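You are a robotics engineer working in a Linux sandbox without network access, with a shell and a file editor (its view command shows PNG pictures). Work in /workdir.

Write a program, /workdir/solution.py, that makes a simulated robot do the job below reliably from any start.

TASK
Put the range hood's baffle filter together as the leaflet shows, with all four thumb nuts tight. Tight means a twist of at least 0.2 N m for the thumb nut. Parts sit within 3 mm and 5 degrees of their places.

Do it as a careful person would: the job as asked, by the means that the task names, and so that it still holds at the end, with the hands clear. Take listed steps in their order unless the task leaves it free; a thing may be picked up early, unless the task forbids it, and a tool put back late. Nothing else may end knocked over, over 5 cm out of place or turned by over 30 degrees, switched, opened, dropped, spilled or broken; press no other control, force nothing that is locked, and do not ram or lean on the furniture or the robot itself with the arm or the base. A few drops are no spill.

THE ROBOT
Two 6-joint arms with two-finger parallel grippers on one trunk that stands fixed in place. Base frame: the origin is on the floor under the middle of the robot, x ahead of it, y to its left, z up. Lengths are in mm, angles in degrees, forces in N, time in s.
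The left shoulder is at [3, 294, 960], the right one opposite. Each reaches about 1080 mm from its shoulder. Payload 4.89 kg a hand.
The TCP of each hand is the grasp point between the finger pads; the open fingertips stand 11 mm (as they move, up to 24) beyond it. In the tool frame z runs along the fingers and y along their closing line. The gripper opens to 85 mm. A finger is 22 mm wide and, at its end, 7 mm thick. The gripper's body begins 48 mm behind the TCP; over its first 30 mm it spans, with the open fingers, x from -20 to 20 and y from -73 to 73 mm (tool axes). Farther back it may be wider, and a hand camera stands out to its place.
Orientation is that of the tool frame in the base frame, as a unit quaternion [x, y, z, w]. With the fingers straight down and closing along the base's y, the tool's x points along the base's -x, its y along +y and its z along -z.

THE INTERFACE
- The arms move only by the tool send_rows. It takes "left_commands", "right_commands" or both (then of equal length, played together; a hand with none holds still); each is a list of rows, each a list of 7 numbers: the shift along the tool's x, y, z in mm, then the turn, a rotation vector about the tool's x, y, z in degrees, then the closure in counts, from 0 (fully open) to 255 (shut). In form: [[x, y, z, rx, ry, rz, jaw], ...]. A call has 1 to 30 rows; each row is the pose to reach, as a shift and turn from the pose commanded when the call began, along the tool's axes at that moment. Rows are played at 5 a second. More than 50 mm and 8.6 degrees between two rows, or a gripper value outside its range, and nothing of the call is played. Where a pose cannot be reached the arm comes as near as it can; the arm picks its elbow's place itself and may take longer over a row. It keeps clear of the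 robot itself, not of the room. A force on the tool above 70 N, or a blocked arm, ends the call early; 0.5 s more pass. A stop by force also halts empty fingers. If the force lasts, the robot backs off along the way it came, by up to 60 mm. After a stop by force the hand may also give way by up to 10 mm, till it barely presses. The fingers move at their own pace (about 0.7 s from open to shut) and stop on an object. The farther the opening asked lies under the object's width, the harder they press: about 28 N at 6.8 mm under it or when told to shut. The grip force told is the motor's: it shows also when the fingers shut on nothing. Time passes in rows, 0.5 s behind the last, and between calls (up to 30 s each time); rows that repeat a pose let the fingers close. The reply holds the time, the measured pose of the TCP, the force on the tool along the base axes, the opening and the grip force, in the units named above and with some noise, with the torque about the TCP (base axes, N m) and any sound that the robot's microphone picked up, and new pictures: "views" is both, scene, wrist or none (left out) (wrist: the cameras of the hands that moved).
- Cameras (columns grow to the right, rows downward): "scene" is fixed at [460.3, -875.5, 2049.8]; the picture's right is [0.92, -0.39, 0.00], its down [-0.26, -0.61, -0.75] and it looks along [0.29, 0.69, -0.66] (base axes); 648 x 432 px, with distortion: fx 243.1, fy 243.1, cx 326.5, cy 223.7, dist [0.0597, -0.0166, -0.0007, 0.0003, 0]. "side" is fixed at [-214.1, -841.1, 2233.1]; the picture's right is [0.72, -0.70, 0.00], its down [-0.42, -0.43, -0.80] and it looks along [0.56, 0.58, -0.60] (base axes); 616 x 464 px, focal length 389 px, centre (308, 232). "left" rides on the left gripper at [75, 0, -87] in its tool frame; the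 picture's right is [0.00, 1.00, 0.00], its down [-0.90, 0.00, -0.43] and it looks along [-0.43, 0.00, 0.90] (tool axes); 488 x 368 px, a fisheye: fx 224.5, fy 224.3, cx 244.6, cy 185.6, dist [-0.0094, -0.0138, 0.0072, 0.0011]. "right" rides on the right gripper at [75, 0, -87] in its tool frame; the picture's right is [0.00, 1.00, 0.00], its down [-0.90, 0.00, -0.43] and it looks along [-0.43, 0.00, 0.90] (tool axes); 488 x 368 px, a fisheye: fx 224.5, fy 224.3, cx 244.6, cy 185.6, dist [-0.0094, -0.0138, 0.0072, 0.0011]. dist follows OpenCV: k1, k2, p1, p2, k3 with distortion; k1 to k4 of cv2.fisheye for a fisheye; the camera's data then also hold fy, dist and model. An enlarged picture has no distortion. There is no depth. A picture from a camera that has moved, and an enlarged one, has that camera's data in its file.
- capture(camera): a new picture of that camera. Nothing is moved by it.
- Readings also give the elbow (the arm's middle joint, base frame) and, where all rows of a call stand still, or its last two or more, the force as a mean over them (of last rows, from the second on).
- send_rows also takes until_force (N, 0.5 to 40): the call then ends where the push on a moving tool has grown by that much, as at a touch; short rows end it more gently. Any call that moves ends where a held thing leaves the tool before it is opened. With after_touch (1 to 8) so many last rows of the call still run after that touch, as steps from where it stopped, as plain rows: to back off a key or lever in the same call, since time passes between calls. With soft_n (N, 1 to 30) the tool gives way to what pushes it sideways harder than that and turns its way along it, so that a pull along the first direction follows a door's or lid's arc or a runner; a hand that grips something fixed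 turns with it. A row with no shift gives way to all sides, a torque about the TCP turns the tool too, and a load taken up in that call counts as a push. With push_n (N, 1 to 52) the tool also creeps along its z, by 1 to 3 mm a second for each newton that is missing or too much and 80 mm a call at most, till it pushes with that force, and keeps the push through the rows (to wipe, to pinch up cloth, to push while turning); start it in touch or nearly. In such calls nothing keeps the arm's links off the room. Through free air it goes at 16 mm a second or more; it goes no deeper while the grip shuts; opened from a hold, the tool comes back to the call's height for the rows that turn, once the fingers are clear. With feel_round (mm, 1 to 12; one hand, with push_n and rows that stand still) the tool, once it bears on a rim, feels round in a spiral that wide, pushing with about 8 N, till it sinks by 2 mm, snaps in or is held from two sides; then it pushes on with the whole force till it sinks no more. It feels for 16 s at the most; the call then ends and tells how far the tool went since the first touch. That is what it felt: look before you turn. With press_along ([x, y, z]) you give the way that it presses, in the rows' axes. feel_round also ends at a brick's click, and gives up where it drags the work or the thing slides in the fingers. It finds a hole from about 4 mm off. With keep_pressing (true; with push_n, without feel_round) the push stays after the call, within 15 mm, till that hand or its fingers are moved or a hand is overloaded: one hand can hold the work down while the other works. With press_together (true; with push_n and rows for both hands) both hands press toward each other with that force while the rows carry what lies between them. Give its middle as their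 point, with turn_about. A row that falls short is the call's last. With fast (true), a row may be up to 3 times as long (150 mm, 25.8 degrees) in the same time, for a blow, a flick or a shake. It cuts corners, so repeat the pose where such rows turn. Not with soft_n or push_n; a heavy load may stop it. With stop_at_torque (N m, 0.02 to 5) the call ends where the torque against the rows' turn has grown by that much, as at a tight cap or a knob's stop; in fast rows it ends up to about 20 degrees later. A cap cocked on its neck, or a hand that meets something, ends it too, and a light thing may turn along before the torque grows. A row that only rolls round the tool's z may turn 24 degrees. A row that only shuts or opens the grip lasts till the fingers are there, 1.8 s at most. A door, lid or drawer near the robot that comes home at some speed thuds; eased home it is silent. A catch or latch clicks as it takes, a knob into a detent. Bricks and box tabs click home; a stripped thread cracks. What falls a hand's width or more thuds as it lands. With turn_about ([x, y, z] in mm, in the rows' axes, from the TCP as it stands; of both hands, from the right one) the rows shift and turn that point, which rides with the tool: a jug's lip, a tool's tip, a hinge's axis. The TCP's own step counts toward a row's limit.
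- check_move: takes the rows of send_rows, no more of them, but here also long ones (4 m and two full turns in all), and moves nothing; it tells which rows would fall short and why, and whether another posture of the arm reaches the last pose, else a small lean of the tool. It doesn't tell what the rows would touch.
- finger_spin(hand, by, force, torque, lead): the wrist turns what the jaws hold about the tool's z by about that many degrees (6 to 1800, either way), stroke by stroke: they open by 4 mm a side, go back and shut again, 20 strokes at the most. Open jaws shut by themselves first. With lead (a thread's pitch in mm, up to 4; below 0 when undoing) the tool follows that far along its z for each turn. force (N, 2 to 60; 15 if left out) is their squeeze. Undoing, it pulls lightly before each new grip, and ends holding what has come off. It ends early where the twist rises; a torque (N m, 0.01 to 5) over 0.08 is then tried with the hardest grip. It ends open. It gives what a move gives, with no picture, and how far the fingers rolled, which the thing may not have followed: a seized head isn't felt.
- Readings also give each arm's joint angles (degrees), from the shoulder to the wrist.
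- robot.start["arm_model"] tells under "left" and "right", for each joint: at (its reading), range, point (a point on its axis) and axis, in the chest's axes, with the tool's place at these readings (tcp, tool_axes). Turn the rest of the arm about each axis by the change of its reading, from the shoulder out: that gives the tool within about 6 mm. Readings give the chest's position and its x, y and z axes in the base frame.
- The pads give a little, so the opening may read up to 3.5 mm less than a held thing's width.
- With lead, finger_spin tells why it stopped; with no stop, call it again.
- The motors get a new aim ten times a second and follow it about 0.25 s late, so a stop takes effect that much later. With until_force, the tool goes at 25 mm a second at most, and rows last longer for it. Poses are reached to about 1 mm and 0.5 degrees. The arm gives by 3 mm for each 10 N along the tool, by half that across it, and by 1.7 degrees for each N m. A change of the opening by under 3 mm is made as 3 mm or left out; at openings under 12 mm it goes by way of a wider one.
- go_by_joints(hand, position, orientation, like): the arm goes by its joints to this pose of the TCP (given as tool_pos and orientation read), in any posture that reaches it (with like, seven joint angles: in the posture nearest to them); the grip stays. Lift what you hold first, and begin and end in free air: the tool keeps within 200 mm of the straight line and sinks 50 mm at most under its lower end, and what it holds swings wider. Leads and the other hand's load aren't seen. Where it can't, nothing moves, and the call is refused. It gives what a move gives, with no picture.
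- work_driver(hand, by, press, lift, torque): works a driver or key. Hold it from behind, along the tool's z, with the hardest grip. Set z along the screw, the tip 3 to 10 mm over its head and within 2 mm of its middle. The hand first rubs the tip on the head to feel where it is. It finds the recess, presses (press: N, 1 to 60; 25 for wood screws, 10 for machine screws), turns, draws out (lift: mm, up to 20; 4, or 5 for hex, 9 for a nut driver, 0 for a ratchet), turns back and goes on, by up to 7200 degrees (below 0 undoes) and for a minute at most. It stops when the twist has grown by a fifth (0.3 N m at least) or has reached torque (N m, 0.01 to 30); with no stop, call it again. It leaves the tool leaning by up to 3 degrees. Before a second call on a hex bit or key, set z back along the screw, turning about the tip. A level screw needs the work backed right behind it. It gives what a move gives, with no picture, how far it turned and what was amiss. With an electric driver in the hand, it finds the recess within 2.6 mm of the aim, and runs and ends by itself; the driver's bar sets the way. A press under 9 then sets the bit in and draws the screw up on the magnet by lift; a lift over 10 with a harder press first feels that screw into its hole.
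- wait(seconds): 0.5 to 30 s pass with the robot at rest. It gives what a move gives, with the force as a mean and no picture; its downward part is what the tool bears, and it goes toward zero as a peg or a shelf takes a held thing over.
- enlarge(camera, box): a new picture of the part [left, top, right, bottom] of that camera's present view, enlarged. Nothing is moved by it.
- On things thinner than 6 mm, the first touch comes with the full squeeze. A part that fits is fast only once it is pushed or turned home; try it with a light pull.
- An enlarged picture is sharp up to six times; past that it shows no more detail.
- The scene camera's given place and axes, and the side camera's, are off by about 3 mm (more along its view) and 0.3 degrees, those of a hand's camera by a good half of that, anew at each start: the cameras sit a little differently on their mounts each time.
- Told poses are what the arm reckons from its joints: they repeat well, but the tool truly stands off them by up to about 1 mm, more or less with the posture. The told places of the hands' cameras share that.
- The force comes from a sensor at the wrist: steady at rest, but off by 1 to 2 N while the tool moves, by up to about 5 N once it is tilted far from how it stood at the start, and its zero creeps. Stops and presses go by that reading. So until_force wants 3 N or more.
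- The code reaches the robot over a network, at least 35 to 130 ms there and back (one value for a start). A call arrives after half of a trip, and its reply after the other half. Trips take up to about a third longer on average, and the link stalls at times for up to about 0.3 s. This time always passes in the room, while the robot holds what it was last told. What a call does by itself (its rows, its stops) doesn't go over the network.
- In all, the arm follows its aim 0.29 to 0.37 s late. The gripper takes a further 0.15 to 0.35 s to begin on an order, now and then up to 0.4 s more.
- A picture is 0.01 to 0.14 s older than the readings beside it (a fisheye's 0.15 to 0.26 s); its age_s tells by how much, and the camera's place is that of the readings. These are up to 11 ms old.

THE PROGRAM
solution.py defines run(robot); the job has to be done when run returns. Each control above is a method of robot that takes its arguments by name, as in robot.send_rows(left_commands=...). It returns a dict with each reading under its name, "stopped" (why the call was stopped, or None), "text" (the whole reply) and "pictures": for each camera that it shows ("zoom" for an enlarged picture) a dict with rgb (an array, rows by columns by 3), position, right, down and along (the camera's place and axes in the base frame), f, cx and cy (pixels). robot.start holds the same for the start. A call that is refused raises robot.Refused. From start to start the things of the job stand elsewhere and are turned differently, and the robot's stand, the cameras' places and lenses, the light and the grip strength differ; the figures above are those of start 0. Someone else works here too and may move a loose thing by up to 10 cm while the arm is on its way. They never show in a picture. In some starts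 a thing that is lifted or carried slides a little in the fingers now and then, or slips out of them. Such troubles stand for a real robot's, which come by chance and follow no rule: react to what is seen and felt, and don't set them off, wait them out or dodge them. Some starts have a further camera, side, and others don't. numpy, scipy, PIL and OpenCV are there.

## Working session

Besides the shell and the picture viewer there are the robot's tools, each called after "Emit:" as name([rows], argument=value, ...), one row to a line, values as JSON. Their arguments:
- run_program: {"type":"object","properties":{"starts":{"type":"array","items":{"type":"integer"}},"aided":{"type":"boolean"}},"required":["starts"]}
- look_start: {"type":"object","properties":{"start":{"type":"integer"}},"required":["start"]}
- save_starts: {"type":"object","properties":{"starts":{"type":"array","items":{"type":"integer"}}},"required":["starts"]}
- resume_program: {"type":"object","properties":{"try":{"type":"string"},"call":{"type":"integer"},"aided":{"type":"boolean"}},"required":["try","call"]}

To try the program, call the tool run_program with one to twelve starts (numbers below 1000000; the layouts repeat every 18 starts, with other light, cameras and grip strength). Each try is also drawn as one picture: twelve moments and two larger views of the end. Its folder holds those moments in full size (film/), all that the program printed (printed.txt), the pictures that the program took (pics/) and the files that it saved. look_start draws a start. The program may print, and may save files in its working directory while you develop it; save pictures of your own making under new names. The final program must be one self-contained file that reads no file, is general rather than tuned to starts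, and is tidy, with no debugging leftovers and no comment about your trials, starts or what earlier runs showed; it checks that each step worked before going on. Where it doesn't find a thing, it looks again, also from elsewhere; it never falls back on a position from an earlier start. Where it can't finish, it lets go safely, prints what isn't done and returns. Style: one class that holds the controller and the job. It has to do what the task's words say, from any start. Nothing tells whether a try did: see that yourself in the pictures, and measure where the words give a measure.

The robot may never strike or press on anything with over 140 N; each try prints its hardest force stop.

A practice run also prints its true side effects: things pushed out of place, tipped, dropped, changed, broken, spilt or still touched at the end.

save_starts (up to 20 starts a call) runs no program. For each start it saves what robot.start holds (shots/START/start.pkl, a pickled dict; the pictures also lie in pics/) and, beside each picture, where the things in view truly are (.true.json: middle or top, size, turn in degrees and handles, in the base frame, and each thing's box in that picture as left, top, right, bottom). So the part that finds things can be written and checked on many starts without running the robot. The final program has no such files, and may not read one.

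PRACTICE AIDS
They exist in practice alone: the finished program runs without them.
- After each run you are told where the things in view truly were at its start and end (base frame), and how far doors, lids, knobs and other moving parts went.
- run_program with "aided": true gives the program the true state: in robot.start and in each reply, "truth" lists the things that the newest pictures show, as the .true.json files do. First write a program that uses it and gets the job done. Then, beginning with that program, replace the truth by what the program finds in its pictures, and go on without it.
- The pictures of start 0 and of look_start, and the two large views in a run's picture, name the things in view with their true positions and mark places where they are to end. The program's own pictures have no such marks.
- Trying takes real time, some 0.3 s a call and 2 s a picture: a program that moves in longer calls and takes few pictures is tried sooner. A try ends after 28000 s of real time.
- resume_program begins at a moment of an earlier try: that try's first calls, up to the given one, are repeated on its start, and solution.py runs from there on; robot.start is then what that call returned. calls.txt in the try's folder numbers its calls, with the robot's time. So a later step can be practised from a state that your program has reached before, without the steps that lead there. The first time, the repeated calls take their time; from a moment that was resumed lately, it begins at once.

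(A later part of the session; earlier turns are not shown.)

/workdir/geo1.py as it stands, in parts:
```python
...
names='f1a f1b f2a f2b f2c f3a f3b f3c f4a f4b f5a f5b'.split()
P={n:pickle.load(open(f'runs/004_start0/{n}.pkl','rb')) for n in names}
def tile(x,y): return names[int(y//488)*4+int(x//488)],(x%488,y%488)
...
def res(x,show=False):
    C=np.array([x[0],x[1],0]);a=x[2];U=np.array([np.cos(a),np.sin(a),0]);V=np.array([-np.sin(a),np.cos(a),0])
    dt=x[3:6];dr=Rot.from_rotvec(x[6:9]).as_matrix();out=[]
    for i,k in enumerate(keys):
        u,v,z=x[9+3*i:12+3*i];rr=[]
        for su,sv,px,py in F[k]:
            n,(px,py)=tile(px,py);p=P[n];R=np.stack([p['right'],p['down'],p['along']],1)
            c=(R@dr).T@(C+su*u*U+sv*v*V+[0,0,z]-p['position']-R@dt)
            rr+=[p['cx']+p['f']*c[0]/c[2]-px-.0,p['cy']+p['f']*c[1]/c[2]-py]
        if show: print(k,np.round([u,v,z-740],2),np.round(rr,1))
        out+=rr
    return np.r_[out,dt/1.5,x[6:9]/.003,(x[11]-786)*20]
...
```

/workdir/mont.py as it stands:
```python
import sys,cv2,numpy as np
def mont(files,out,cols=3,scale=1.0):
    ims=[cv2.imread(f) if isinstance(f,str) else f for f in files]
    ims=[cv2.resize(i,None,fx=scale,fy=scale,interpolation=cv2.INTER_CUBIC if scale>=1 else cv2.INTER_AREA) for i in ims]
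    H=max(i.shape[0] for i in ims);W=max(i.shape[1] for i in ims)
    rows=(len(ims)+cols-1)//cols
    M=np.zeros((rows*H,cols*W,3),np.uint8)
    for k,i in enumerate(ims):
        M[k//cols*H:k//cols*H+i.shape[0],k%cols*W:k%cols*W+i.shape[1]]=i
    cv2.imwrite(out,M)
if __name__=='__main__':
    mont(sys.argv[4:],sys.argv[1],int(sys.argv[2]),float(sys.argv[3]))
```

View /workdir/v/a.png

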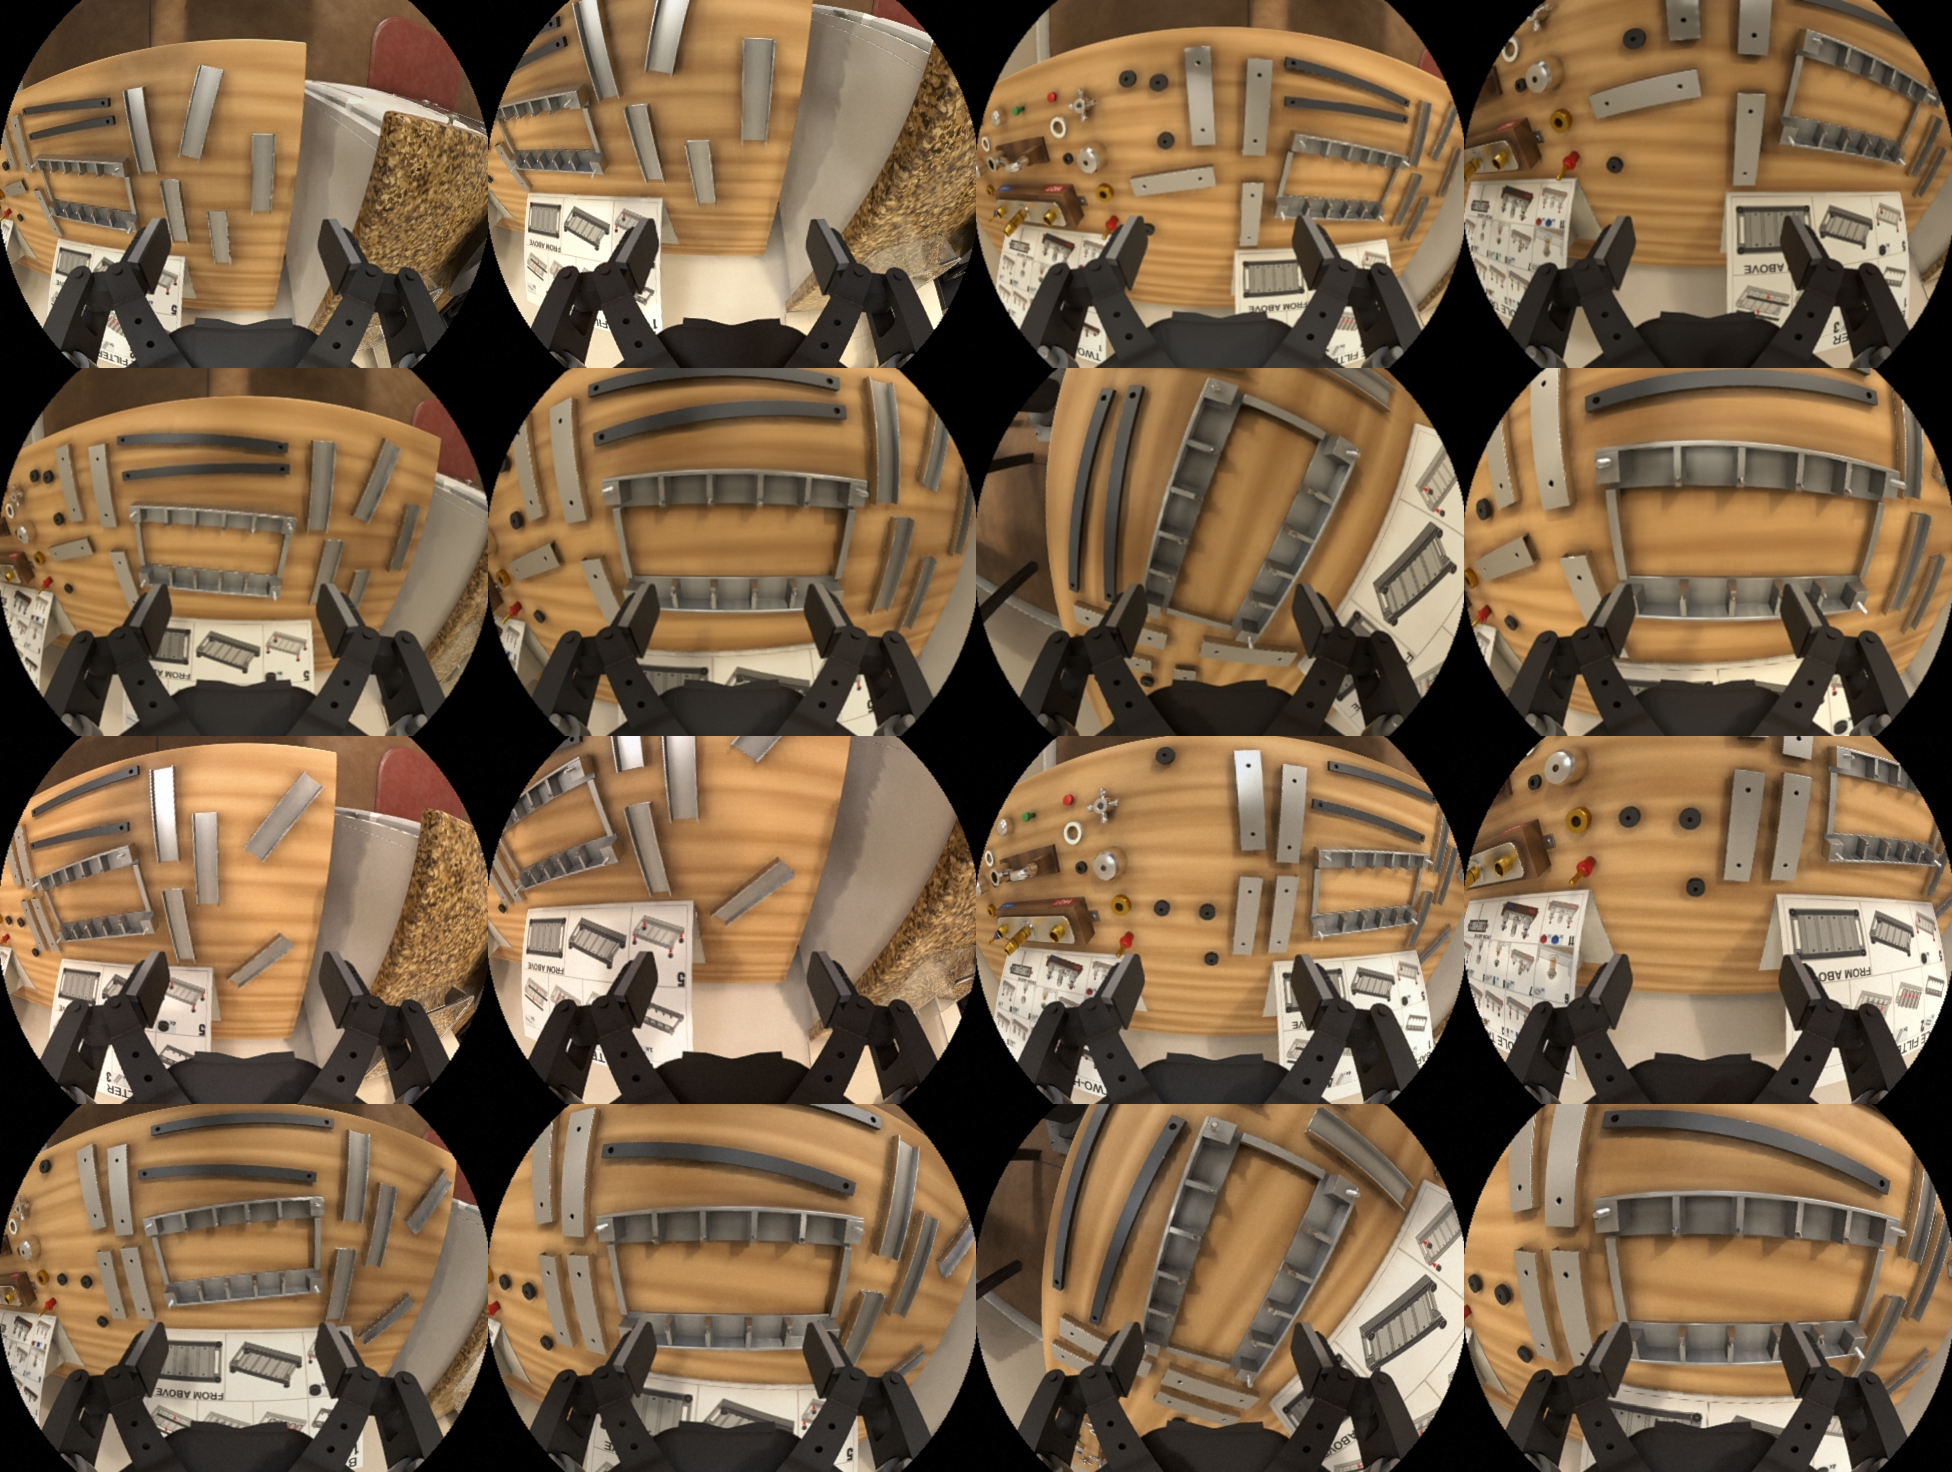

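```bash
cd /workdir; cat > vis.py <<'E'
import cv2
import numpy as np
from scipy.optimize import least_squares
from scipy.spatial.transform import Rotation

# ---------------------------------------------------------------- poses

UP = np.array([0.0, 0.0, 1.0])


def pose(place=(0, 0, 0), turn=None):
    """A 4 x 4 pose from a place and a rotation matrix."""
    result = np.eye(4)
    result[:3, 3] = place
    if turn is not None:
        result[:3, :3] = turn
    return result


def rotation(vector):
    """The matrix of a rotation vector in degrees."""
    return Rotation.from_rotvec(vector, degrees=True).as_matrix()


def rotation_vector(matrix):
    return Rotation.from_matrix(matrix[:3, :3]).as_rotvec(degrees=True)


def level(x, y, z, yaw=0.0):
    """The pose of a thing that lies flat."""
    return pose((x, y, z), rotation([0, 0, yaw]))


def yaw_of(where):
    return np.degrees(np.arctan2(where[1, 0], where[0, 0]))


def tilt_of(where):
    return np.degrees(np.arccos(np.clip(where[2, 2], -1, 1)))


def apply(where, points):
    return np.asarray(points, float) @ where[:3, :3].T + where[:3, 3]


def nudged(where, step):
    """The pose shifted by step[:3] and turned by step[3:], both in the base's axes."""
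    return pose(where[:3, 3] + step[:3], rotation(step[3:]) @ where[:3, :3])


def inverse(where):
    return np.linalg.inv(where)

# ---------------------------------------------------------------- shapes


def line(a, b, weight=1.0, spacing=2.5):
    """Samples of a straight edge. Columns: point, tangent, the way it must face, weight."""
    a, b = np.array(a, float), np.array(b, float)
    length = np.linalg.norm(b - a)
    count = max(2, int(length / spacing))
    shares = ((np.arange(count) + 0.5) / count)[:, None]
    rest = np.r_[(b - a) / length, UP, weight]
    return np.hstack([a + shares * (b - a), np.tile(rest, (count, 1))])


def ring(x, y, z, radius, count, weight=1.0, foot=False):
    """Samples of a level circle; the foot of a cylinder shows on its near side only."""
    angle = np.arange(count) * 2 * np.pi / count
    out = np.stack([np.cos(angle), np.sin(angle), 0 * angle], 1)
    facing = out if foot else np.tile(UP, (count, 1))
    return np.hstack([(x, y, z) + radius * out, np.cross(UP, out), facing, np.full((count, 1), weight)])


def mirrored(edges, boxes):
    """A whole shape from the quarter at positive x and y."""
    edges, boxes = np.vstack(edges), np.array(boxes, float).reshape(-1, 2, 3)
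    signs = [np.array([sx, sy, 1.0]) for sx in (1, -1) for sy in (1, -1)]
    return {"edges": np.vstack([edges * np.r_[s, s, s, 1] for s in signs]),
            "boxes": np.unique(np.sort(np.vstack([boxes * s for s in signs]), axis=1), axis=0)}


def frame_edges(d):
    top, rib = d['top'], d['rib']
    edges = [line((d['wo'], 0, top), (d['wo'], 134, top), 0.5), line((d['wf'], 0, 0), (d['wf'], 134, 0), 0.5),
             line((d['wi'], 0, top), (d['wi'], 114, top), 0.5), line((d['fi'], 0, d['floor']), (d['fi'], 124, d['floor'])),
             line((d['bu'], 114, top), (d['bu'], 134, top)), line((52, d['bv'], top), (76, d['bv'], top)),
             line((52, d['end'], top), (80, d['end'], top)),
             line((0, d['ci'], d['cz']), (44, d['ci'], d['cz'])), line((0, d['co'], d['cz']), (44, d['co'], d['cz'])),
             ring(d['su'], d['sv'], d['sz'], d['sr'], 10)]
    boxes = [[(76, -134, 0), (80, 134, top)], [(44, -134, 0), (76, 134, d['floor'])], [(52, 114, 0), (76, 134, top)],
             [(-44, 125, 0), (44, 134, d['cz'])], [(65, 120, 0), (71, 126, 45.5)]]
    for y in (d['p']/2, d['p']*1.5):
        edges += [line((55, y + side, rib), (76, y + side, rib)) for side in (-d['rw'], d['rw'])]
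        boxes.append([(46, y - 2.5, 0), (76, y + 2.5, rib)])
    return mirrored(edges, boxes)

FD=dict(top=26.5,rib=25,wo=80,wf=80,wi=76,fi=44,floor=3,bu=52,bv=114,end=134,ci=125,co=134,cz=10,su=68,sv=123,sz=46,sr=2,p=46,rw=2.5)

def trough_shape(d):
    return mirrored([line((0, d['o'], 15), (75, d['o'], 15)), line((0, d['i'], 15), (75, d['i'], 15)), line((0, d['f'], 0), (75, d['f'], 0),.5),
                     line((d['e'], 0, d['t']), (d['e'], 16, d['t']), 2, 1.5)],
                    [[(-75, 16.8, 0), (75, 18, 15)], [(-75, -18, 0), (75, 18, 1.2)]])
TD=dict(o=18,i=16.8,f=18,e=75,t=1.2)
def cover_shape(d):
    return mirrored([line((0, d['o'], 15), (75, d['o'], 15)),line((0, d['f'], 0), (75, d['f'], 0),.5), line((d['e'], 0, 15), (d['e'], 17, 15), 1, 1.5), ring(d['h'],0,15,d['r'],10,1)],
                    [[(-75, -18, 0), (75, 18, 15)]])
CD=dict(o=18,f=18,e=75,h=51,r=3)
def bar_shape(d):
    return mirrored([line((0, d['o'], 9), (134, d['o'], 9)),line((0, d['f'], 0), (134, d['f'], 0)), line((d['e'], 0, 9), (d['e'], 8, 9), 2, 1.5),line((d['e'], 0, 0), (d['e'], 8, 0), 2, 1.5), ring(d['h'],0,9,d['r'],12,1)],
                    [[(-134, -8, 0), (134, 8, 9)]])
BD=dict(o=8,f=8,e=134,h=123,r=4)
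def nut_shape(d):
    return {'edges':np.vstack([ring(0,0,15,d['o'],48),ring(0,0,0,d['f'],48,foot=True),ring(0,0,15,d['r'],16)]),'boxes':np.array([[(-9.5,-9.5,0),(9.5,9.5,15)]],float)}
ND=dict(o=13.3,f=13.3,r=3.1)
SHAPES={'frame':frame_edges(FD),'trough':trough_shape(TD),'cover':cover_shape(CD),'bar':bar_shape(BD),'nut':nut_shape(ND)}

def fingertip(opening):
    """How far the fingertips stand beyond the TCP at this opening."""
    return np.interp(opening, [0, 25, 36, 48, 58, 72, 85], [24.2, 23.8, 22.9, 21.2, 19.2, 15.5, 11.0])


def hand_boxes(opening):
    """Boxes round the fingers, their links and the gripper's body, in the tool frame."""
    half, tip = opening / 2, fingertip(opening)
    right = np.array([[(-12.5, half - 1.5, tip - 40), (12.5, half + 9, tip + 1)],
                      [(-16, half + 3, tip - 60), (16, half + 26, tip - 20)],
                      [(-21, min(half, 12), -80), (21, half + 42, tip - 48)],
                      [(-40, 0, -140), (36, 45, -56)]])
    return np.sort(np.vstack([right, right * (1, -1, 1)]), axis=1)

# ---------------------------------------------------------------- pictures


def project(view, points):
    """The pixels of base-frame points."""
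    local = (points - view["camera"][:3, 3]) @ view["camera"][:3, :3]
    if view["dist"] is None:
        flat = local[..., :2] / np.maximum(local[..., 2:], 1e-3)
    else:
        radius = np.hypot(local[..., 0], local[..., 1]) + 1e-9
        angle = np.arctan2(radius, local[..., 2])
        bent = angle * np.polyval(np.r_[view["dist"][::-1], 1], angle ** 2)
        flat = local[..., :2] * (bent / radius)[..., None]
    return flat * view["focal"] + view["centre"]


def in_picture(view, pixels, margin):
    height, width = view["rgb"].shape[:2]
    inside = np.all((pixels > margin) & (pixels < np.array([width, height]) - 1 - margin), axis=-1)
    if view["dist"] is not None:
        inside &= np.linalg.norm(pixels - view["centre"], axis=-1) < width / 2 - 5 - margin
    return inside


def unhidden(view, points, solids):
    """Which points the camera sees past the solids, given as pairs of pose and boxes."""
    seen = np.ones(len(points), bool)
    for where, boxes in [(view["tool"], hand_boxes(view["opening"]))] + list(solids):
        back = inverse(where)
        eye = apply(back, view["camera"][:3, 3])
        rays = apply(back, points) - eye
        scale = 1 / np.where(np.abs(rays) < 1e-9, 1e-9, rays)
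        for low, high in boxes:
            a, b = (low + 0.25 - eye) * scale, (high - 0.25 - eye) * scale
            enter, leave = np.minimum(a, b).max(1), np.maximum(a, b).min(1)
            seen &= ~((enter < leave) & (enter < 1) & (leave > 0))
    return seen


def sample(image, pixels):
    pixels = pixels.astype(np.float32)
    return cv2.remap(image, pixels[..., 0], pixels[..., 1], cv2.INTER_LINEAR, borderMode=cv2.BORDER_REPLICATE)


PROFILE_STEP = 0.5


def edge_profiles(view, shape, where, solids, reach):
    """For each visible edge sample, the picture's contrast along the edge's normal, reach mm to either side."""
    edges = shape["edges"]
    points = apply(where, edges[:, :3])
    to_eye = view["camera"][:3, 3] - points
    seen = np.sum(edges[:, 6:9] @ where[:3, :3].T * to_eye, 1) > 0
    seen &= in_picture(view, project(view, points), 4)
    seen &= unhidden(view, points, [(where, shape["boxes"])] + list(solids))
    if seen.sum() < 8:
        return None
    edges, points = edges[seen], points[seen]
    pixels = project(view, points)
    along = project(view, points + 0.5 * edges[:, 3:6] @ where[:3, :3].T) - pixels
    along /= np.linalg.norm(along, axis=1, keepdims=True) + 1e-9
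    normal = along[:, ::-1] * (1, -1)
    slope = np.stack([np.sum((project(view, apply(nudged(where, step), edges[:, :3])) - pixels) * normal, 1) / 0.05
                      for step in 0.05 * np.eye(6)], 1)
    per_mm = view["focal"][0] / np.linalg.norm(to_eye[seen], axis=1)
    count = int(np.ceil((reach * per_mm.max() + 3) / PROFILE_STEP))
    offsets = np.arange(-count - 1, count + 2) * PROFILE_STEP
    grid = pixels[:, None] + offsets[None, :, None] * normal[:, None]
    colours = np.mean([sample(view["smooth"], grid + shift * (per_mm[:, None] * along)[:, None])
                       for shift in (-0.6, -0.3, 0, 0.3, 0.6)], axis=0)
    change = (colours[:, 2:] - colours[:, :-2]) / (2 * PROFILE_STEP)
    grey = change.mean(2)
    contrast = np.sqrt(grey ** 2 + 1.0 * (change[..., 0] - change[..., 2]) ** 2)
    contrast /= colours.mean((1, 2))[:, None] + 30
    contrast *= in_picture(view, grid[:, 1:-1], 1)
    return {"local": edges[:, :3], "weight": edges[:, 9], "pixels": pixels, "normal": normal, "slope": slope,
            "per_mm": per_mm, "offsets": offsets[1:-1], "contrast": contrast, "index": np.flatnonzero(seen)}


def strength(contrast):
    return contrast / (contrast + 0.05)


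def best_step(profile, steps, blur):
    """Of the trial steps, the one that lays the most edge samples on contrast."""
    score = strength(profile["contrast"]).astype(np.float32)
    score = cv2.GaussianBlur(score, (0, 1), max(blur * np.median(profile["per_mm"]), 0.4) / PROFILE_STEP)
    index = np.rint((steps @ profile["slope"].T - profile["offsets"][0]) / PROFILE_STEP).astype(int)
    index = np.clip(index, 0, score.shape[1] - 1)
    return steps[np.argmax(score[np.arange(len(score)), index] @ profile["weight"])]


def nearest_edges(profile, expected, gate):
    """For each sample, the offset and the strength of the best contrast peak near the expected offset."""
    contrast, offsets = profile["contrast"], profile["offsets"]
    before, here, after = contrast[:, :-2], contrast[:, 1:-1], contrast[:, 2:]
    peak = (here >= before) & (here > after)
    at = offsets[1:-1] + PROFILE_STEP * 0.5 * (before - after) / np.minimum(before - 2 * here + after, -1e-9)
    score = np.where(peak, strength(here) * np.exp(-0.5 * ((at - expected[:, None]) / gate[:, None]) ** 2), 0)
    rows, best = np.arange(len(score)), score.argmax(1)
    return np.where(score[rows, best] > 1e-4, at[rows, best], expected), score[rows, best]


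def fit(view, shape, guess, solids=(), reach=4.0, swing=3.0, loose=(0.3, 0.1)):
    """Lay a shape on the picture's edges.

    It is searched for within reach mm and swing degrees of the guess; its height and tilt
    give by about loose (mm, degrees). Returns None where too little of it is in view.
    """
    where = guess
    size = np.abs(shape["edges"][:, :2]).max()
    while reach > 0.7:
        profile = edge_profiles(view, shape, where, solids, 1.5 * reach + np.radians(swing) * size)
        if profile is None:
            return None
        shifts, turns = np.linspace(-reach, reach, 13), np.linspace(-swing, swing, 11 if swing else 1)
        steps = np.stack(np.meshgrid(shifts, shifts, 0, 0, 0, turns), -1).reshape(-1, 6)
        where = nudged(where, best_step(profile, steps, reach / 8))
        reach, swing = reach / 3.5, swing / 3.5
    prior = 1 / np.array([20, 20, loose[0], loose[1], loose[1], 10 if size > 20 else 0.01]) ** 2
    for gates in ((1.0, 0.7, 0.5), (0.5, 0.35, 0.3, 0.3)):
        profile = edge_profiles(view, shape, where, solids, 2.5)
        if profile is None:
            return None
        so_far = np.r_[0, 0, where[2, 3] - guess[2, 3], rotation_vector(where @ inverse(guess))[:2], 0]
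        step, slope = np.zeros(6), profile["slope"]
        for gate in gates:
            width = np.hypot(gate * profile["per_mm"], 0.6)
            found, score = nearest_edges(profile, slope @ step, width)
            weight = profile["weight"] * score / (0.25 * np.hypot(profile["per_mm"], 2.5)) ** 2
            normal = slope.T @ (slope * weight[:, None]) + np.diag(prior)
            step = np.linalg.solve(normal, slope.T @ (weight * found) - prior * so_far)
        where = nudged(where, step)
    return {"pose": where, "quality": np.average(score, weights=profile["weight"]), "share": len(score) / len(shape["edges"]),
            "sigma": np.sqrt(np.diag(np.linalg.inv(normal))), "local": profile["local"], "normal": profile["normal"],
            "pixels": profile["pixels"] + found[:, None] * profile["normal"], "weight": weight, "index": profile["index"], "score": score}

def make_view(p,tool,opening,mount=np.eye(4)):
    axes=Rotation.from_matrix(np.stack([p['right'],p['down'],p['along']],1)).as_matrix()
    rgb=np.asarray(p['rgb'])
    return dict(rgb=rgb,smooth=cv2.GaussianBlur(rgb.astype(np.float32),(0,0),0.7),camera=pose(p['position'],axes)@mount,tool=tool,opening=opening,
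      focal=np.array([p['f'],p.get('fy',p['f'])]),centre=np.array([p['cx'],p['cy']])-0.5,dist=np.array(p['dist']) if p.get('model')=='fisheye' else None)
E
cat > dev.py <<'E'
import pickle,json,numpy as np,cv2
from vis import *
from mont import mont
c,s=np.cos(np.radians(25.46)),np.sin(np.radians(25.46))
CAM=pose((75,0,-87),np.array([[0,1,0],[-c,0,-s],[-s,0,c]]).T)
def load(f,opening=85,mount=np.eye(4)):
    if f.endswith('.pkl'): p=pickle.load(open(f,'rb'))
    else:
        p=json.load(open(f[:-4]+'.json')); p['rgb']=cv2.imread(f)[...,::-1].copy()
    v=make_view(p,np.eye(4),opening); v['tool']=v['camera']@inverse(CAM); v['camera']=v['camera']@mount; v['truth']=p.get('truth'); return v
def draw(v,fits,scale=2,hand=False):
    im=cv2.resize(v['rgb'][...,::-1],None,fx=scale,fy=scale,interpolation=cv2.INTER_CUBIC)
    for r in fits:
        if r is None: continue
        for q,sc in zip((project(v,apply(r['pose'],r['local']))+.5)*scale-.5,r['score']):
            cv2.circle(im,(int(q[0]*8),int(q[1]*8)),8,(0,255,0) if sc>.2 else (0,0,255),-1,cv2.LINE_AA,3)
    if hand:
        g=np.stack(np.meshgrid(np.arange(-500,400,4.),np.arange(-500,500,4.),150),-1).reshape(-1,3); P=apply(v['tool'],g)
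        for q in project(v,P[~unhidden(v,P,[])]): cv2.circle(im,(int(q[0]*scale),int(q[1]*scale)),0,(255,0,255))
    return im
KIND={'filter frame':'frame','grease trough':'trough','baffle cover':'cover','clamp bar':'bar','thumb nut':'nut'}
def truth(s):
    import glob
    T={}
    for f in glob.glob(f'shots/{s%18}/pics/*.true.json'):
        for t in json.load(open(f))['things']:
            k=KIND[t['name']]; T[(k,tuple(t['centre']))]=(k,level(*t['centre'][:2],740,t['yaw']+(0 if k=='bar' else 90)))
    return list(T.values())
def show(w): return np.round(np.r_[w[:3,3],rotation_vector(w@inverse(level(0,0,0,yaw_of(w))))[:2],yaw_of(w)],2)
np.set_printoptions(suppress=True,linewidth=200)
E
cat > t1.py <<'E'
from dev import *
import time
ims=[]
for s in (0,2,9,13,17,6):
    F=truth(s)[0][1]
    for n in 'sr2 fr0 fr1 fr2 fr3'.split():
        v=load(f'runs/006_start{s}/{n}.pkl');t=time.time()
        r=fit(v,SHAPES['frame'],F,reach=6,loose=(3,.5)); print(s,n,show(r['pose']),round(r['quality'],2),np.round(r['sigma'],2),round(time.time()-t,2))
        if s==13 and n!='sr2': ims.append(draw(v,[r],hand=n=='fr2'))
mont(ims,'v/a.png',2)
E
python3 t1.py
```

```text
0 sr2 [ 853.94 -180.67  743.35   -0.08   -0.02 -175.38] 0.59 [0.12 0.07 0.21 0.11 0.12 0.05] 0.1
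0 fr0 [ 854.39 -180.38  744.05    0.02   -0.05 -175.34] 0.61 [0.06 0.06 0.1  0.07 0.08 0.03] 0.08
0 fr1 [ 855.7  -180.28  743.87   -0.28    0.09 -175.45] 0.67 [0.05 0.05 0.1  0.06 0.11 0.03] 0.07
0 fr2 [ 853.82 -181.7   743.59    0.18    0.02 -175.38] 0.67 [0.05 0.05 0.1  0.06 0.11 0.03] 0.08
0 fr3 [ 854.55 -180.01  743.73    0.06    0.18 -175.36] 0.59 [0.05 0.05 0.09 0.06 0.08 0.03] 0.07
2 sr2 [ 884.99 -241.12  737.63   -0.07    0.12   -5.34] 0.55 [0.16 0.09 0.24 0.12 0.12 0.06] 0.08
2 fr0 [ 885.53 -240.88  738.26   -0.03   -0.07   -5.27] 0.58 [0.06 0.06 0.11 0.07 0.09 0.03] 0.08
2 fr1 [ 884.44 -240.46  737.68   -0.17    0.19   -5.35] 0.65 [0.05 0.06 0.11 0.06 0.11 0.03] 0.07
2 fr2 [ 885.68 -240.21  737.91    0.18   -0.02   -5.28] 0.66 [0.05 0.05 0.1  0.06 0.11 0.03] 0.07
2 fr3 [ 885.58 -240.81  738.55    0.21    0.02   -5.3 ] 0.61 [0.05 0.06 0.09 0.05 0.08 0.03] 0.07
9 sr2 [ 822.85 -191.39  740.03   -0.03    0.25 -173.54] 0.6 [0.1  0.07 0.2  0.11 0.13 0.05] 0.08
9 fr0 [ 823.57 -191.22  740.77    0.15   -0.05 -173.51] 0.57 [0.06 0.06 0.11 0.07 0.09 0.03] 0.08
9 fr1 [ 822.13 -190.45  740.39    0.01   -0.05 -173.59] 0.66 [0.05 0.05 0.1  0.06 0.11 0.03] 0.08
9 fr2 [ 825.2  -190.34  740.1     0.08    0.28 -173.44] 0.66 [0.05 0.05 0.1  0.06 0.1  0.03] 0.08
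9 fr3 [ 823.75 -191.45  741.09    0.39    0.07 -173.47] 0.63 [0.05 0.06 0.08 0.06 0.07 0.03] 0.08
13 sr2 [ 857.08 -176.81  737.93    0.15   -0.01   -3.69] 0.5 [0.14 0.08 0.23 0.12 0.13 0.06] 0.08
13 fr0 [ 857.89 -176.94  738.37    0.28   -0.31   -3.73] 0.53 [0.07 0.06 0.11 0.08 0.09 0.04] 0.08
13 fr1 [ 859.4  -178.88  737.98   -0.18   -0.1    -3.81] 0.59 [0.05 0.06 0.11 0.07 0.12 0.03] 0.08
13 fr2 [ 855.59 -177.7   737.7     0.37    0.1    -3.75] 0.6 [0.05 0.06 0.11 0.07 0.12 0.03] 0.07
13 fr3 [ 857.66 -177.08  738.37    0.41   -0.11   -3.75] 0.56 [0.05 0.06 0.09 0.06 0.08 0.03] 0.07
17 sr2 [ 821.7  -193.51  741.12   -0.1     0.03    2.12] 0.56 [0.11 0.07 0.21 0.12 0.14 0.05] 0.08
17 fr0 [ 822.   -193.61  741.9     0.07   -0.15    2.12] 0.59 [0.06 0.06 0.11 0.07 0.09 0.03] 0.07
17 fr1 [ 823.05 -190.64  741.69   -0.2    -0.09    2.07] 0.64 [0.05 0.06 0.1  0.06 0.11 0.03] 0.08
17 fr2 [ 824.71 -195.6   741.31    0.19    0.12    2.15] 0.63 [0.05 0.06 0.1  0.06 0.11 0.03] 0.07
17 fr3 [ 822.08 -193.93  741.94    0.26    0.03    2.17] 0.62 [0.05 0.06 0.08 0.05 0.08 0.03] 0.08
6 sr2 [ 873.63 -136.72  735.63    0.12   -0.01    0.93] 0.59 [0.14 0.08 0.23 0.11 0.12 0.06] 0.08
6 fr0 [ 874.15 -136.25  736.54   -0.01   -0.49    0.96] 0.59 [0.06 0.06 0.11 0.07 0.09 0.03] 0.07
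6 fr1 [ 873.21 -135.66  735.87   -0.01    0.04    0.91] 0.67 [0.05 0.06 0.1  0.06 0.11 0.03] 0.07
6 fr2 [ 874.56 -136.05  735.48    0.11   -0.07    1.01] 0.66 [0.05 0.06 0.1  0.06 0.11 0.03] 0.07
6 fr3 [ 873.63 -140.38  738.25    1.22    0.41    1.06] 0.46 [0.06 0.09 0.13 0.07 0.11 0.03] 0.07
```

View /workdir/v/a.png

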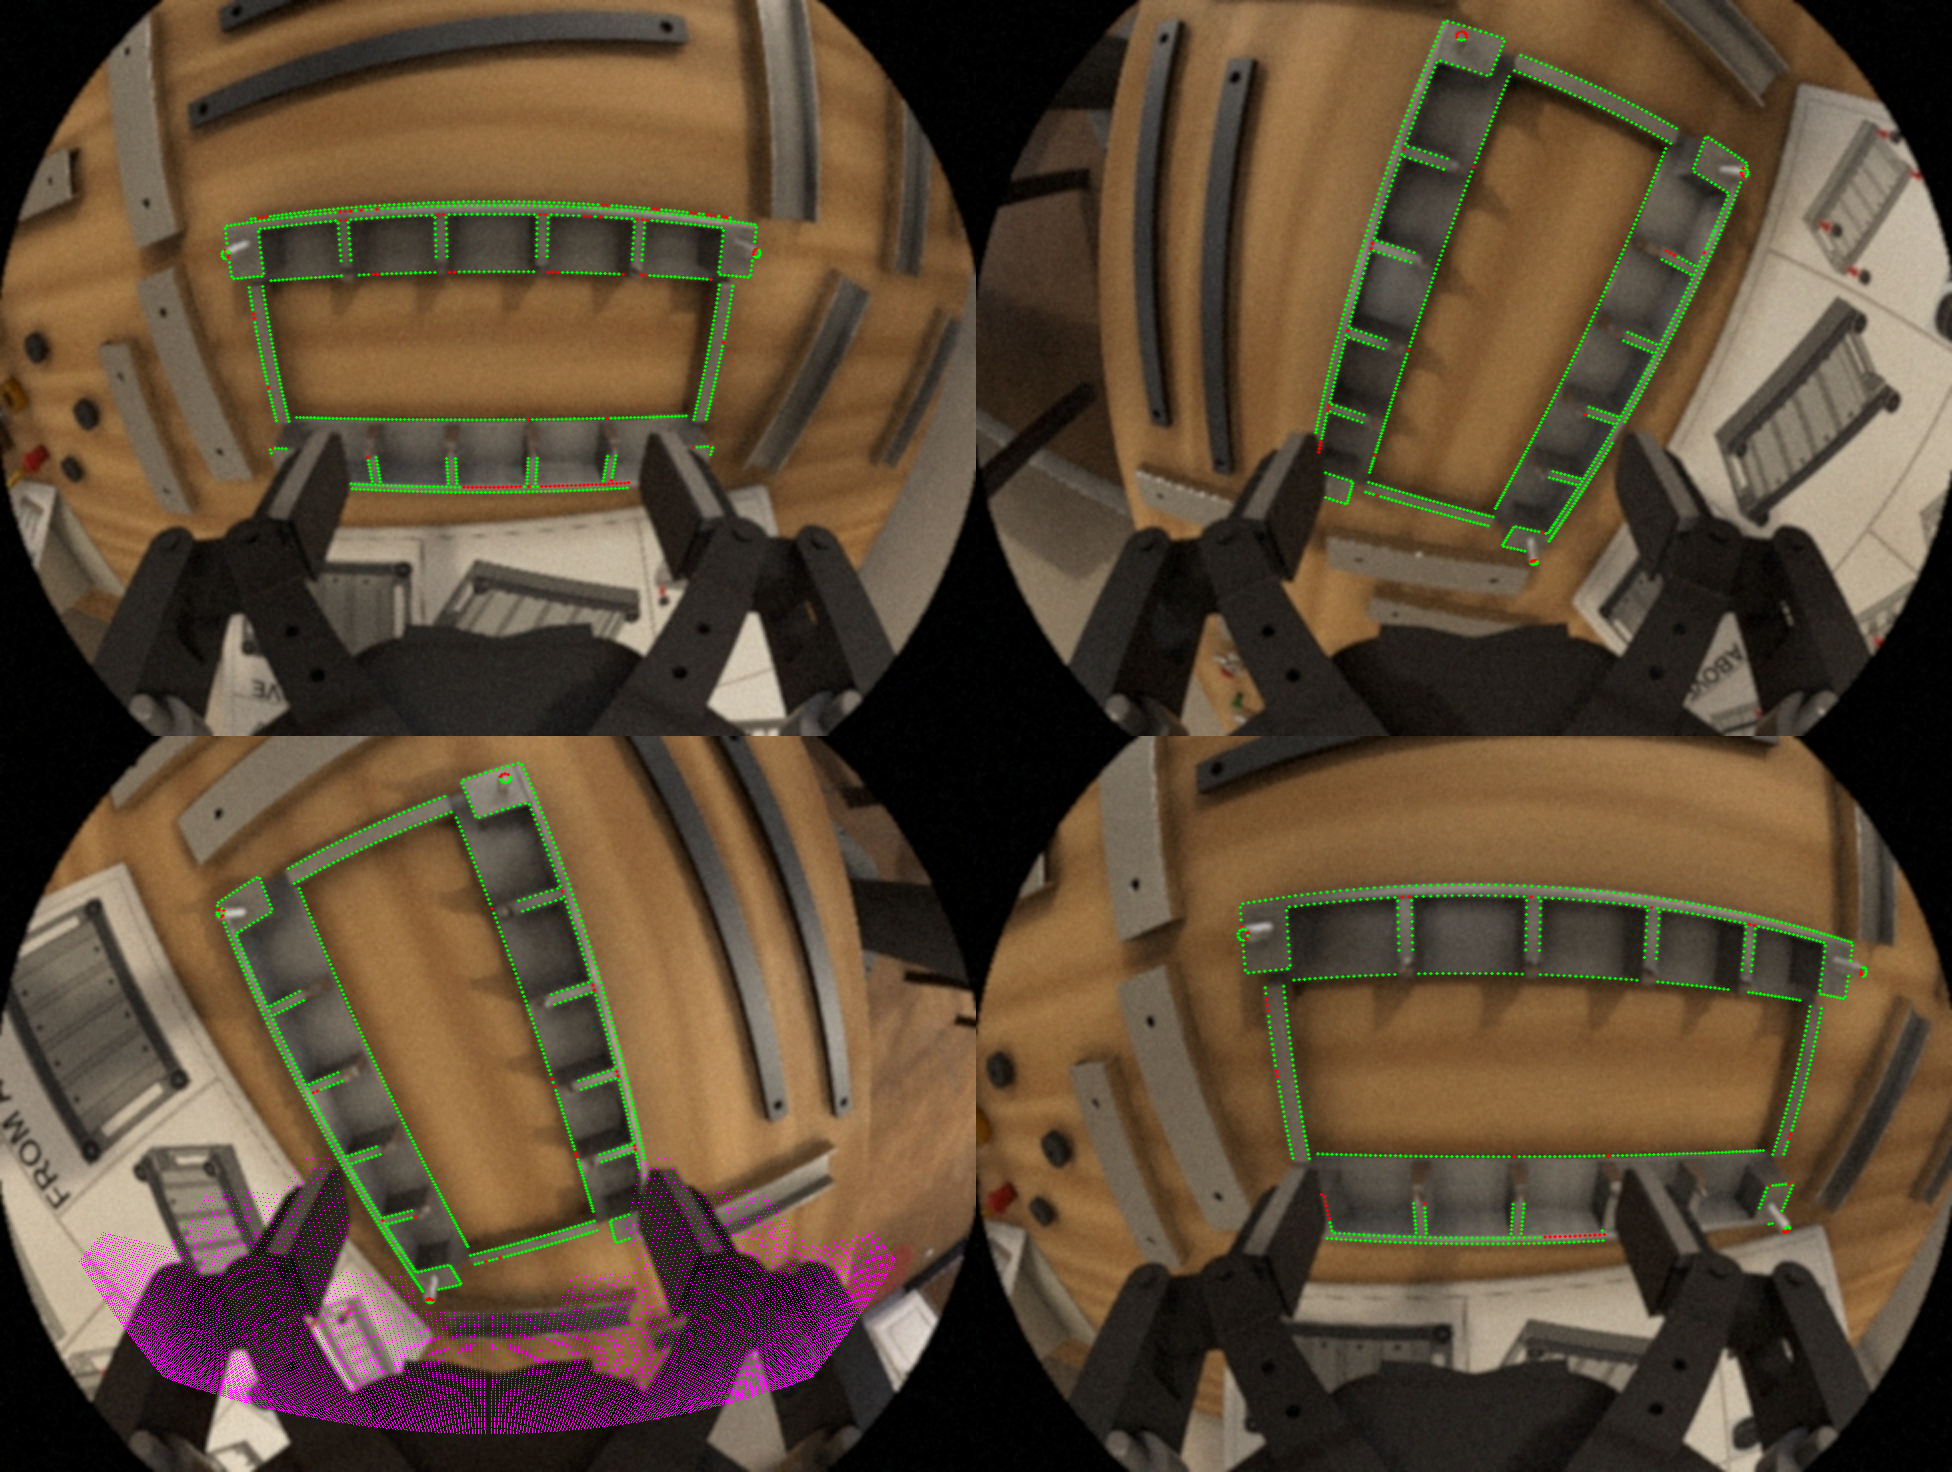

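```bash
cd /workdir; cat > ba.py <<'E'
from dev import *
import vis
D=dict(FD)
starts=(0,2,9,13,17,6)
files=[(s,f'runs/006_start{s}/{n}.pkl') for s in starts for n in 'sr2 fr0 fr1 fr2 fr3'.split()]
files+=[(0,f'runs/004_start0/{n}.pkl') for n in 'f1 f2 f3 f4 f5 f1a f1b f2a f2b f2c f3a f3b f3c f4a f4b f5a f5b'.split()]
files+=[(0,f'runs/002_start0/{n}.pkl') for n in 'frame framez frame2 frame2z'.split()]
V=[(starts.index(s),load(f)) for s,f in files]
keys=[k for k in D if k not in('end',)]
X=np.zeros((6,10)); 
for i,s in enumerate(starts): F=truth(s)[0][1]; X[i,:4]=[F[0,3],F[1,3],740,yaw_of(F)]
X[:,2]=[744,738,740.5,738,741.7,736]; X[:,6]=0
pp=np.zeros(2)
def mv(v,x,pp):
    w=dict(v); w['camera']=v['camera']@pose(x[4:7],rotation(x[7:10])); w['centre']=v['centre']+(pp[0] if v['dist'] is not None else pp[1]); return w
for it in range(4):
    sh=frame_edges(D); M=[]
    for i,v in V:
        r=fit(mv(v,X[i],pp),sh,level(*X[i,:4]),reach=4 if it==0 else .6,swing=1 if it==0 else 0,loose=(1,.1) if it==0 else (.1,.03))
        M.append(r)
    def res(x,sh=None):
        X=x[:60].reshape(6,10); d=dict(D); d.update(zip(keys,x[62:])); E=frame_edges(d)['edges']; out=[]
        for (i,v),r in zip(V,M):
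            q=project(mv(v,X[i],x[60:62]),apply(level(*X[i,:4]),E[r['index'],:3]))
            out.append(np.sum((q-r['pixels'])*r['normal'],1)*np.sqrt(r['weight'])*(1 if v['dist'] is not None else 3))
        return np.concatenate(out+[(X[:,4:7]/2).ravel(),(X[:,7:]/.2).ravel(),(x[62:]-[FD[k] for k in keys])/2,[ (d['wf']-80)*0]])
    r=least_squares(res,np.r_[X.ravel(),pp,[D[k] for k in keys]],loss='cauchy',max_nfev=8,x_scale='jac')
    X=r.x[:60].reshape(6,10); pp=r.x[60:62]; D.update(zip(keys,r.x[62:]))
    print({k:round(float(v),2) for k,v in D.items()},pp.round(2),r.cost)
print(X.round(2))
sh=frame_edges(D)
ims=[]
for (i,v),(s,f) in zip(V,files):
    w=mv(v,X[i],pp); r=fit(w,sh,level(*X[i,:4]),reach=.6,loose=(2,.2)); print(f[-20:],show(r['pose'])-show(level(*X[i,:4])))
    if v['dist'] is None: ims.append(draw(w,[r],1))
mont(ims[:12],'v/a.png',4)
E
time python3 ba.py
```

```text
{'top': 25.87, 'rib': 23.95, 'wo': 80.08, 'wf': 80.17, 'wi': 76.15, 'fi': 43.96, 'floor': 3.38, 'bu': 52.04, 'bv': 113.89, 'end': 134.0, 'ci': 124.58, 'co': 134.19, 'cz': 10.65, 'su': 68.16, 'sv': 122.96, 'sz': 45.51, 'sr': 1.98, 'p': 46.17, 'rw': 2.62} [-0.26 -0.14] 4390.187008514483
{'top': 25.46, 'rib': 23.74, 'wo': 80.08, 'wf': 80.08, 'wi': 76.1, 'fi': 43.94, 'floor': 3.12, 'bu': 52.01, 'bv': 113.77, 'end': 134.0, 'ci': 124.42, 'co': 134.08, 'cz': 10.32, 'su': 68.08, 'sv': 122.78, 'sz': 45.0, 'sr': 1.97, 'p': 46.09, 'rw': 2.62} [-0.21 -0.33] 4064.863840277058
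{'top': 25.37, 'rib': 23.62, 'wo': 80.06, 'wf': 80.0, 'wi': 76.06, 'fi': 43.91, 'floor': 3.13, 'bu': 51.96, 'bv': 113.75, 'end': 134.0, 'ci': 124.39, 'co': 134.06, 'cz': 10.22, 'su': 68.0, 'sv': 123.0, 'sz': 46.0, 'sr': 2.0, 'p': 46.09, 'rw': 2.62} [-0.21 -0.33] 3966.048500772487
{'top': 25.35, 'rib': 23.62, 'wo': 80.07, 'wf': 80.0, 'wi': 76.06, 'fi': 43.92, 'floor': 3.14, 'bu': 51.95, 'bv': 113.75, 'end': 134.0, 'ci': 124.39, 'co': 134.07, 'cz': 10.21, 'su': 68.06, 'sv': 122.88, 'sz': 45.56, 'sr': 1.92, 'p': 46.09, 'rw': 2.62} [-0.21 -0.33] 4160.6534871879785
[[ 855.23 -181.05  741.94 -175.26   -1.68   -1.09    2.52   -0.08    0.15   -0.06]
 [ 884.97 -240.    740.81   -5.      0.35   -0.01   -1.84   -0.07    0.06   -0.28]
 [ 823.5  -189.84  739.67 -173.51    1.93   -1.53    1.53   -0.17   -0.14   -0.05]
 [ 857.14 -179.01  729.     -3.86   -1.41   -4.42    8.74    0.12   -0.22    0.02]
 [ 824.65 -192.88  738.04    2.1     1.1     0.43    5.18    0.05   -0.14   -0.01]
 [ 873.88 -135.65  737.89    0.89    0.41    0.13   -1.07   -0.07   -0.      0.08]]
s/006_start0/sr2.pkl [-0.3  -0.05  0.05  0.06  0.03  0.04]
s/006_start0/fr0.pkl [-0.27 -0.09  0.34  0.11  0.03  0.06]
s/006_start0/fr1.pkl [-0.1  -0.18  0.34 -0.17 -0.05 -0.04]
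s/006_start0/fr2.pkl [-0.47 -0.19 -0.06  0.2   0.13  0.01]
s/006_start0/fr3.pkl [-0.22  0.19  0.4   0.11  0.1   0.03]
s/006_start2/sr2.pkl [-0.02 -0.04 -0.14 -0.03  0.13 -0.01]
s/006_start2/fr0.pkl [ 0.17 -0.06  0.05 -0.04  0.06  0.04]
s/006_start2/fr1.pkl [-0.02  0.06 -0.41 -0.13  0.14 -0.04]
s/006_start2/fr2.pkl [-0.07 -0.04 -0.15  0.12 -0.04  0.02]
s/006_start2/fr3.pkl [-0.08 -0.03  0.31  0.05  0.11  0.  ]
s/006_start9/sr2.pkl [ 0.03 -0.25 -0.35 -0.06  0.13 -0.01]
s/006_start9/fr0.pkl [-0.12  0.17  0.13  0.02 -0.03  0.01]
s/006_start9/fr1.pkl [ 0.04 -0.1  -0.12 -0.08 -0.01 -0.06]
s/006_start9/fr2.pkl [ 0.14  0.05 -0.39  0.08  0.12  0.06]
s/006_start9/fr3.pkl [-0.08  0.03  0.32  0.09  0.09  0.02]
/006_start13/sr2.pkl [-0.03 -0.26 -0.17  0.    0.18  0.08]
/006_start13/fr0.pkl [-0.06  0.07  0.23  0.12 -0.03  0.02]
/006_start13/fr1.pkl [ 0.04 -0.05 -0.08 -0.03  0.03 -0.03]
/006_start13/fr2.pkl [ 0.08  0.06 -0.29  0.11  0.06  0.02]
/006_start13/fr3.pkl [-0.13 -0.02  0.14  0.16  0.23  0.  ]
/006_start17/sr2.pkl [ 0.   -0.09 -0.22 -0.11  0.14 -0.01]
/006_start17/fr0.pkl [-0.14  0.08  0.17  0.01  0.01  0.01]
/006_start17/fr1.pkl [ 0.03  0.01  0.03 -0.13  0.02 -0.05]
/006_start17/fr2.pkl [ 0.08  0.08 -0.29  0.05  0.05  0.01]
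/006_start17/fr3.pkl [-0.04 -0.06  0.09  0.01  0.19  0.02]
s/006_start6/sr2.pkl [ 0.01 -0.29  0.05  0.06 -0.01 -0.02]
s/006_start6/fr0.pkl [0.11 0.02 0.2  0.1  0.07 0.01]
s/006_start6/fr1.pkl [-0.03  0.01  0.14  0.05 -0.02 -0.04]
s/006_start6/fr2.pkl [ 0.04  0.06 -0.39  0.08 -0.01  0.06]
s/006_start6/fr3.pkl [-0.12  0.   -0.02  0.11  0.19  0.04]
ns/004_start0/f1.pkl [ 0.05 -0.31 -0.11  0.11  0.28 -0.01]
ns/004_start0/f2.pkl [ 0.5   0.27 -0.45  0.15 -0.03  0.01]
ns/004_start0/f3.pkl [-0.17  1.45 -0.36  0.23 -0.14  0.05]
ns/004_start0/f4.pkl [-0.37  0.03  0.03  0.01  0.03  0.1 ]
ns/004_start0/f5.pkl [-0.16  0.4   0.02  0.25  0.16  0.03]
s/004_start0/f1a.pkl [-0.17 -0.54 -0.7  -0.    0.15  0.04]
s/004_start0/f1b.pkl [ 0.01 -0.22 -0.25 -0.02  0.12 -0.04]
s/004_start0/f2a.pkl [ 1.05 -0.11 -1.1  -0.1  -0.09 -0.03]
s/004_start0/f2b.pkl [ 1.16  0.29 -0.8   0.09 -0.05 -0.02]
s/004_start0/f2c.pkl [ 0.3  -0.2  -0.68 -0.11  0.18 -0.16]
s/004_start0/f3a.pkl [ 0.21  1.01 -0.7   0.12 -0.09 -0.04]
s/004_start0/f3b.pkl [ 0.7  -0.05 -0.54 -0.06 -0.05 -0.03]
s/004_start0/f3c.pkl [ 0.43  0.28 -0.02 -0.03  0.01  0.23]
s/004_start0/f4a.pkl [ 0.17 -0.06 -0.2   0.08 -0.39  0.28]
s/004_start0/f4b.pkl [ 0.35  0.06  0.02  0.07 -0.39 -0.05]
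s/004_start0/f5a.pkl [ 0.02  0.63 -0.25  0.29  0.17  0.01]
s/004_start0/f5b.pkl [0.23 0.22 0.14 0.33 0.19 0.32]
002_start0/frame.pkl [-1.47 -0.18 -0.53  0.12  0.35 -0.01]
02_start0/framez.pkl [-0.1  -0.15 -0.32  0.03  0.08 -0.03]
02_start0/frame2.pkl [-1.12 -0.11  0.98  0.05 -0.22  0.  ]
2_start0/frame2z.pkl [-0.05  0.52  0.71 -0.03 -0.06  0.  ]
real	0m23.140s
user	0m31.357s
sys	0m0.966s
```

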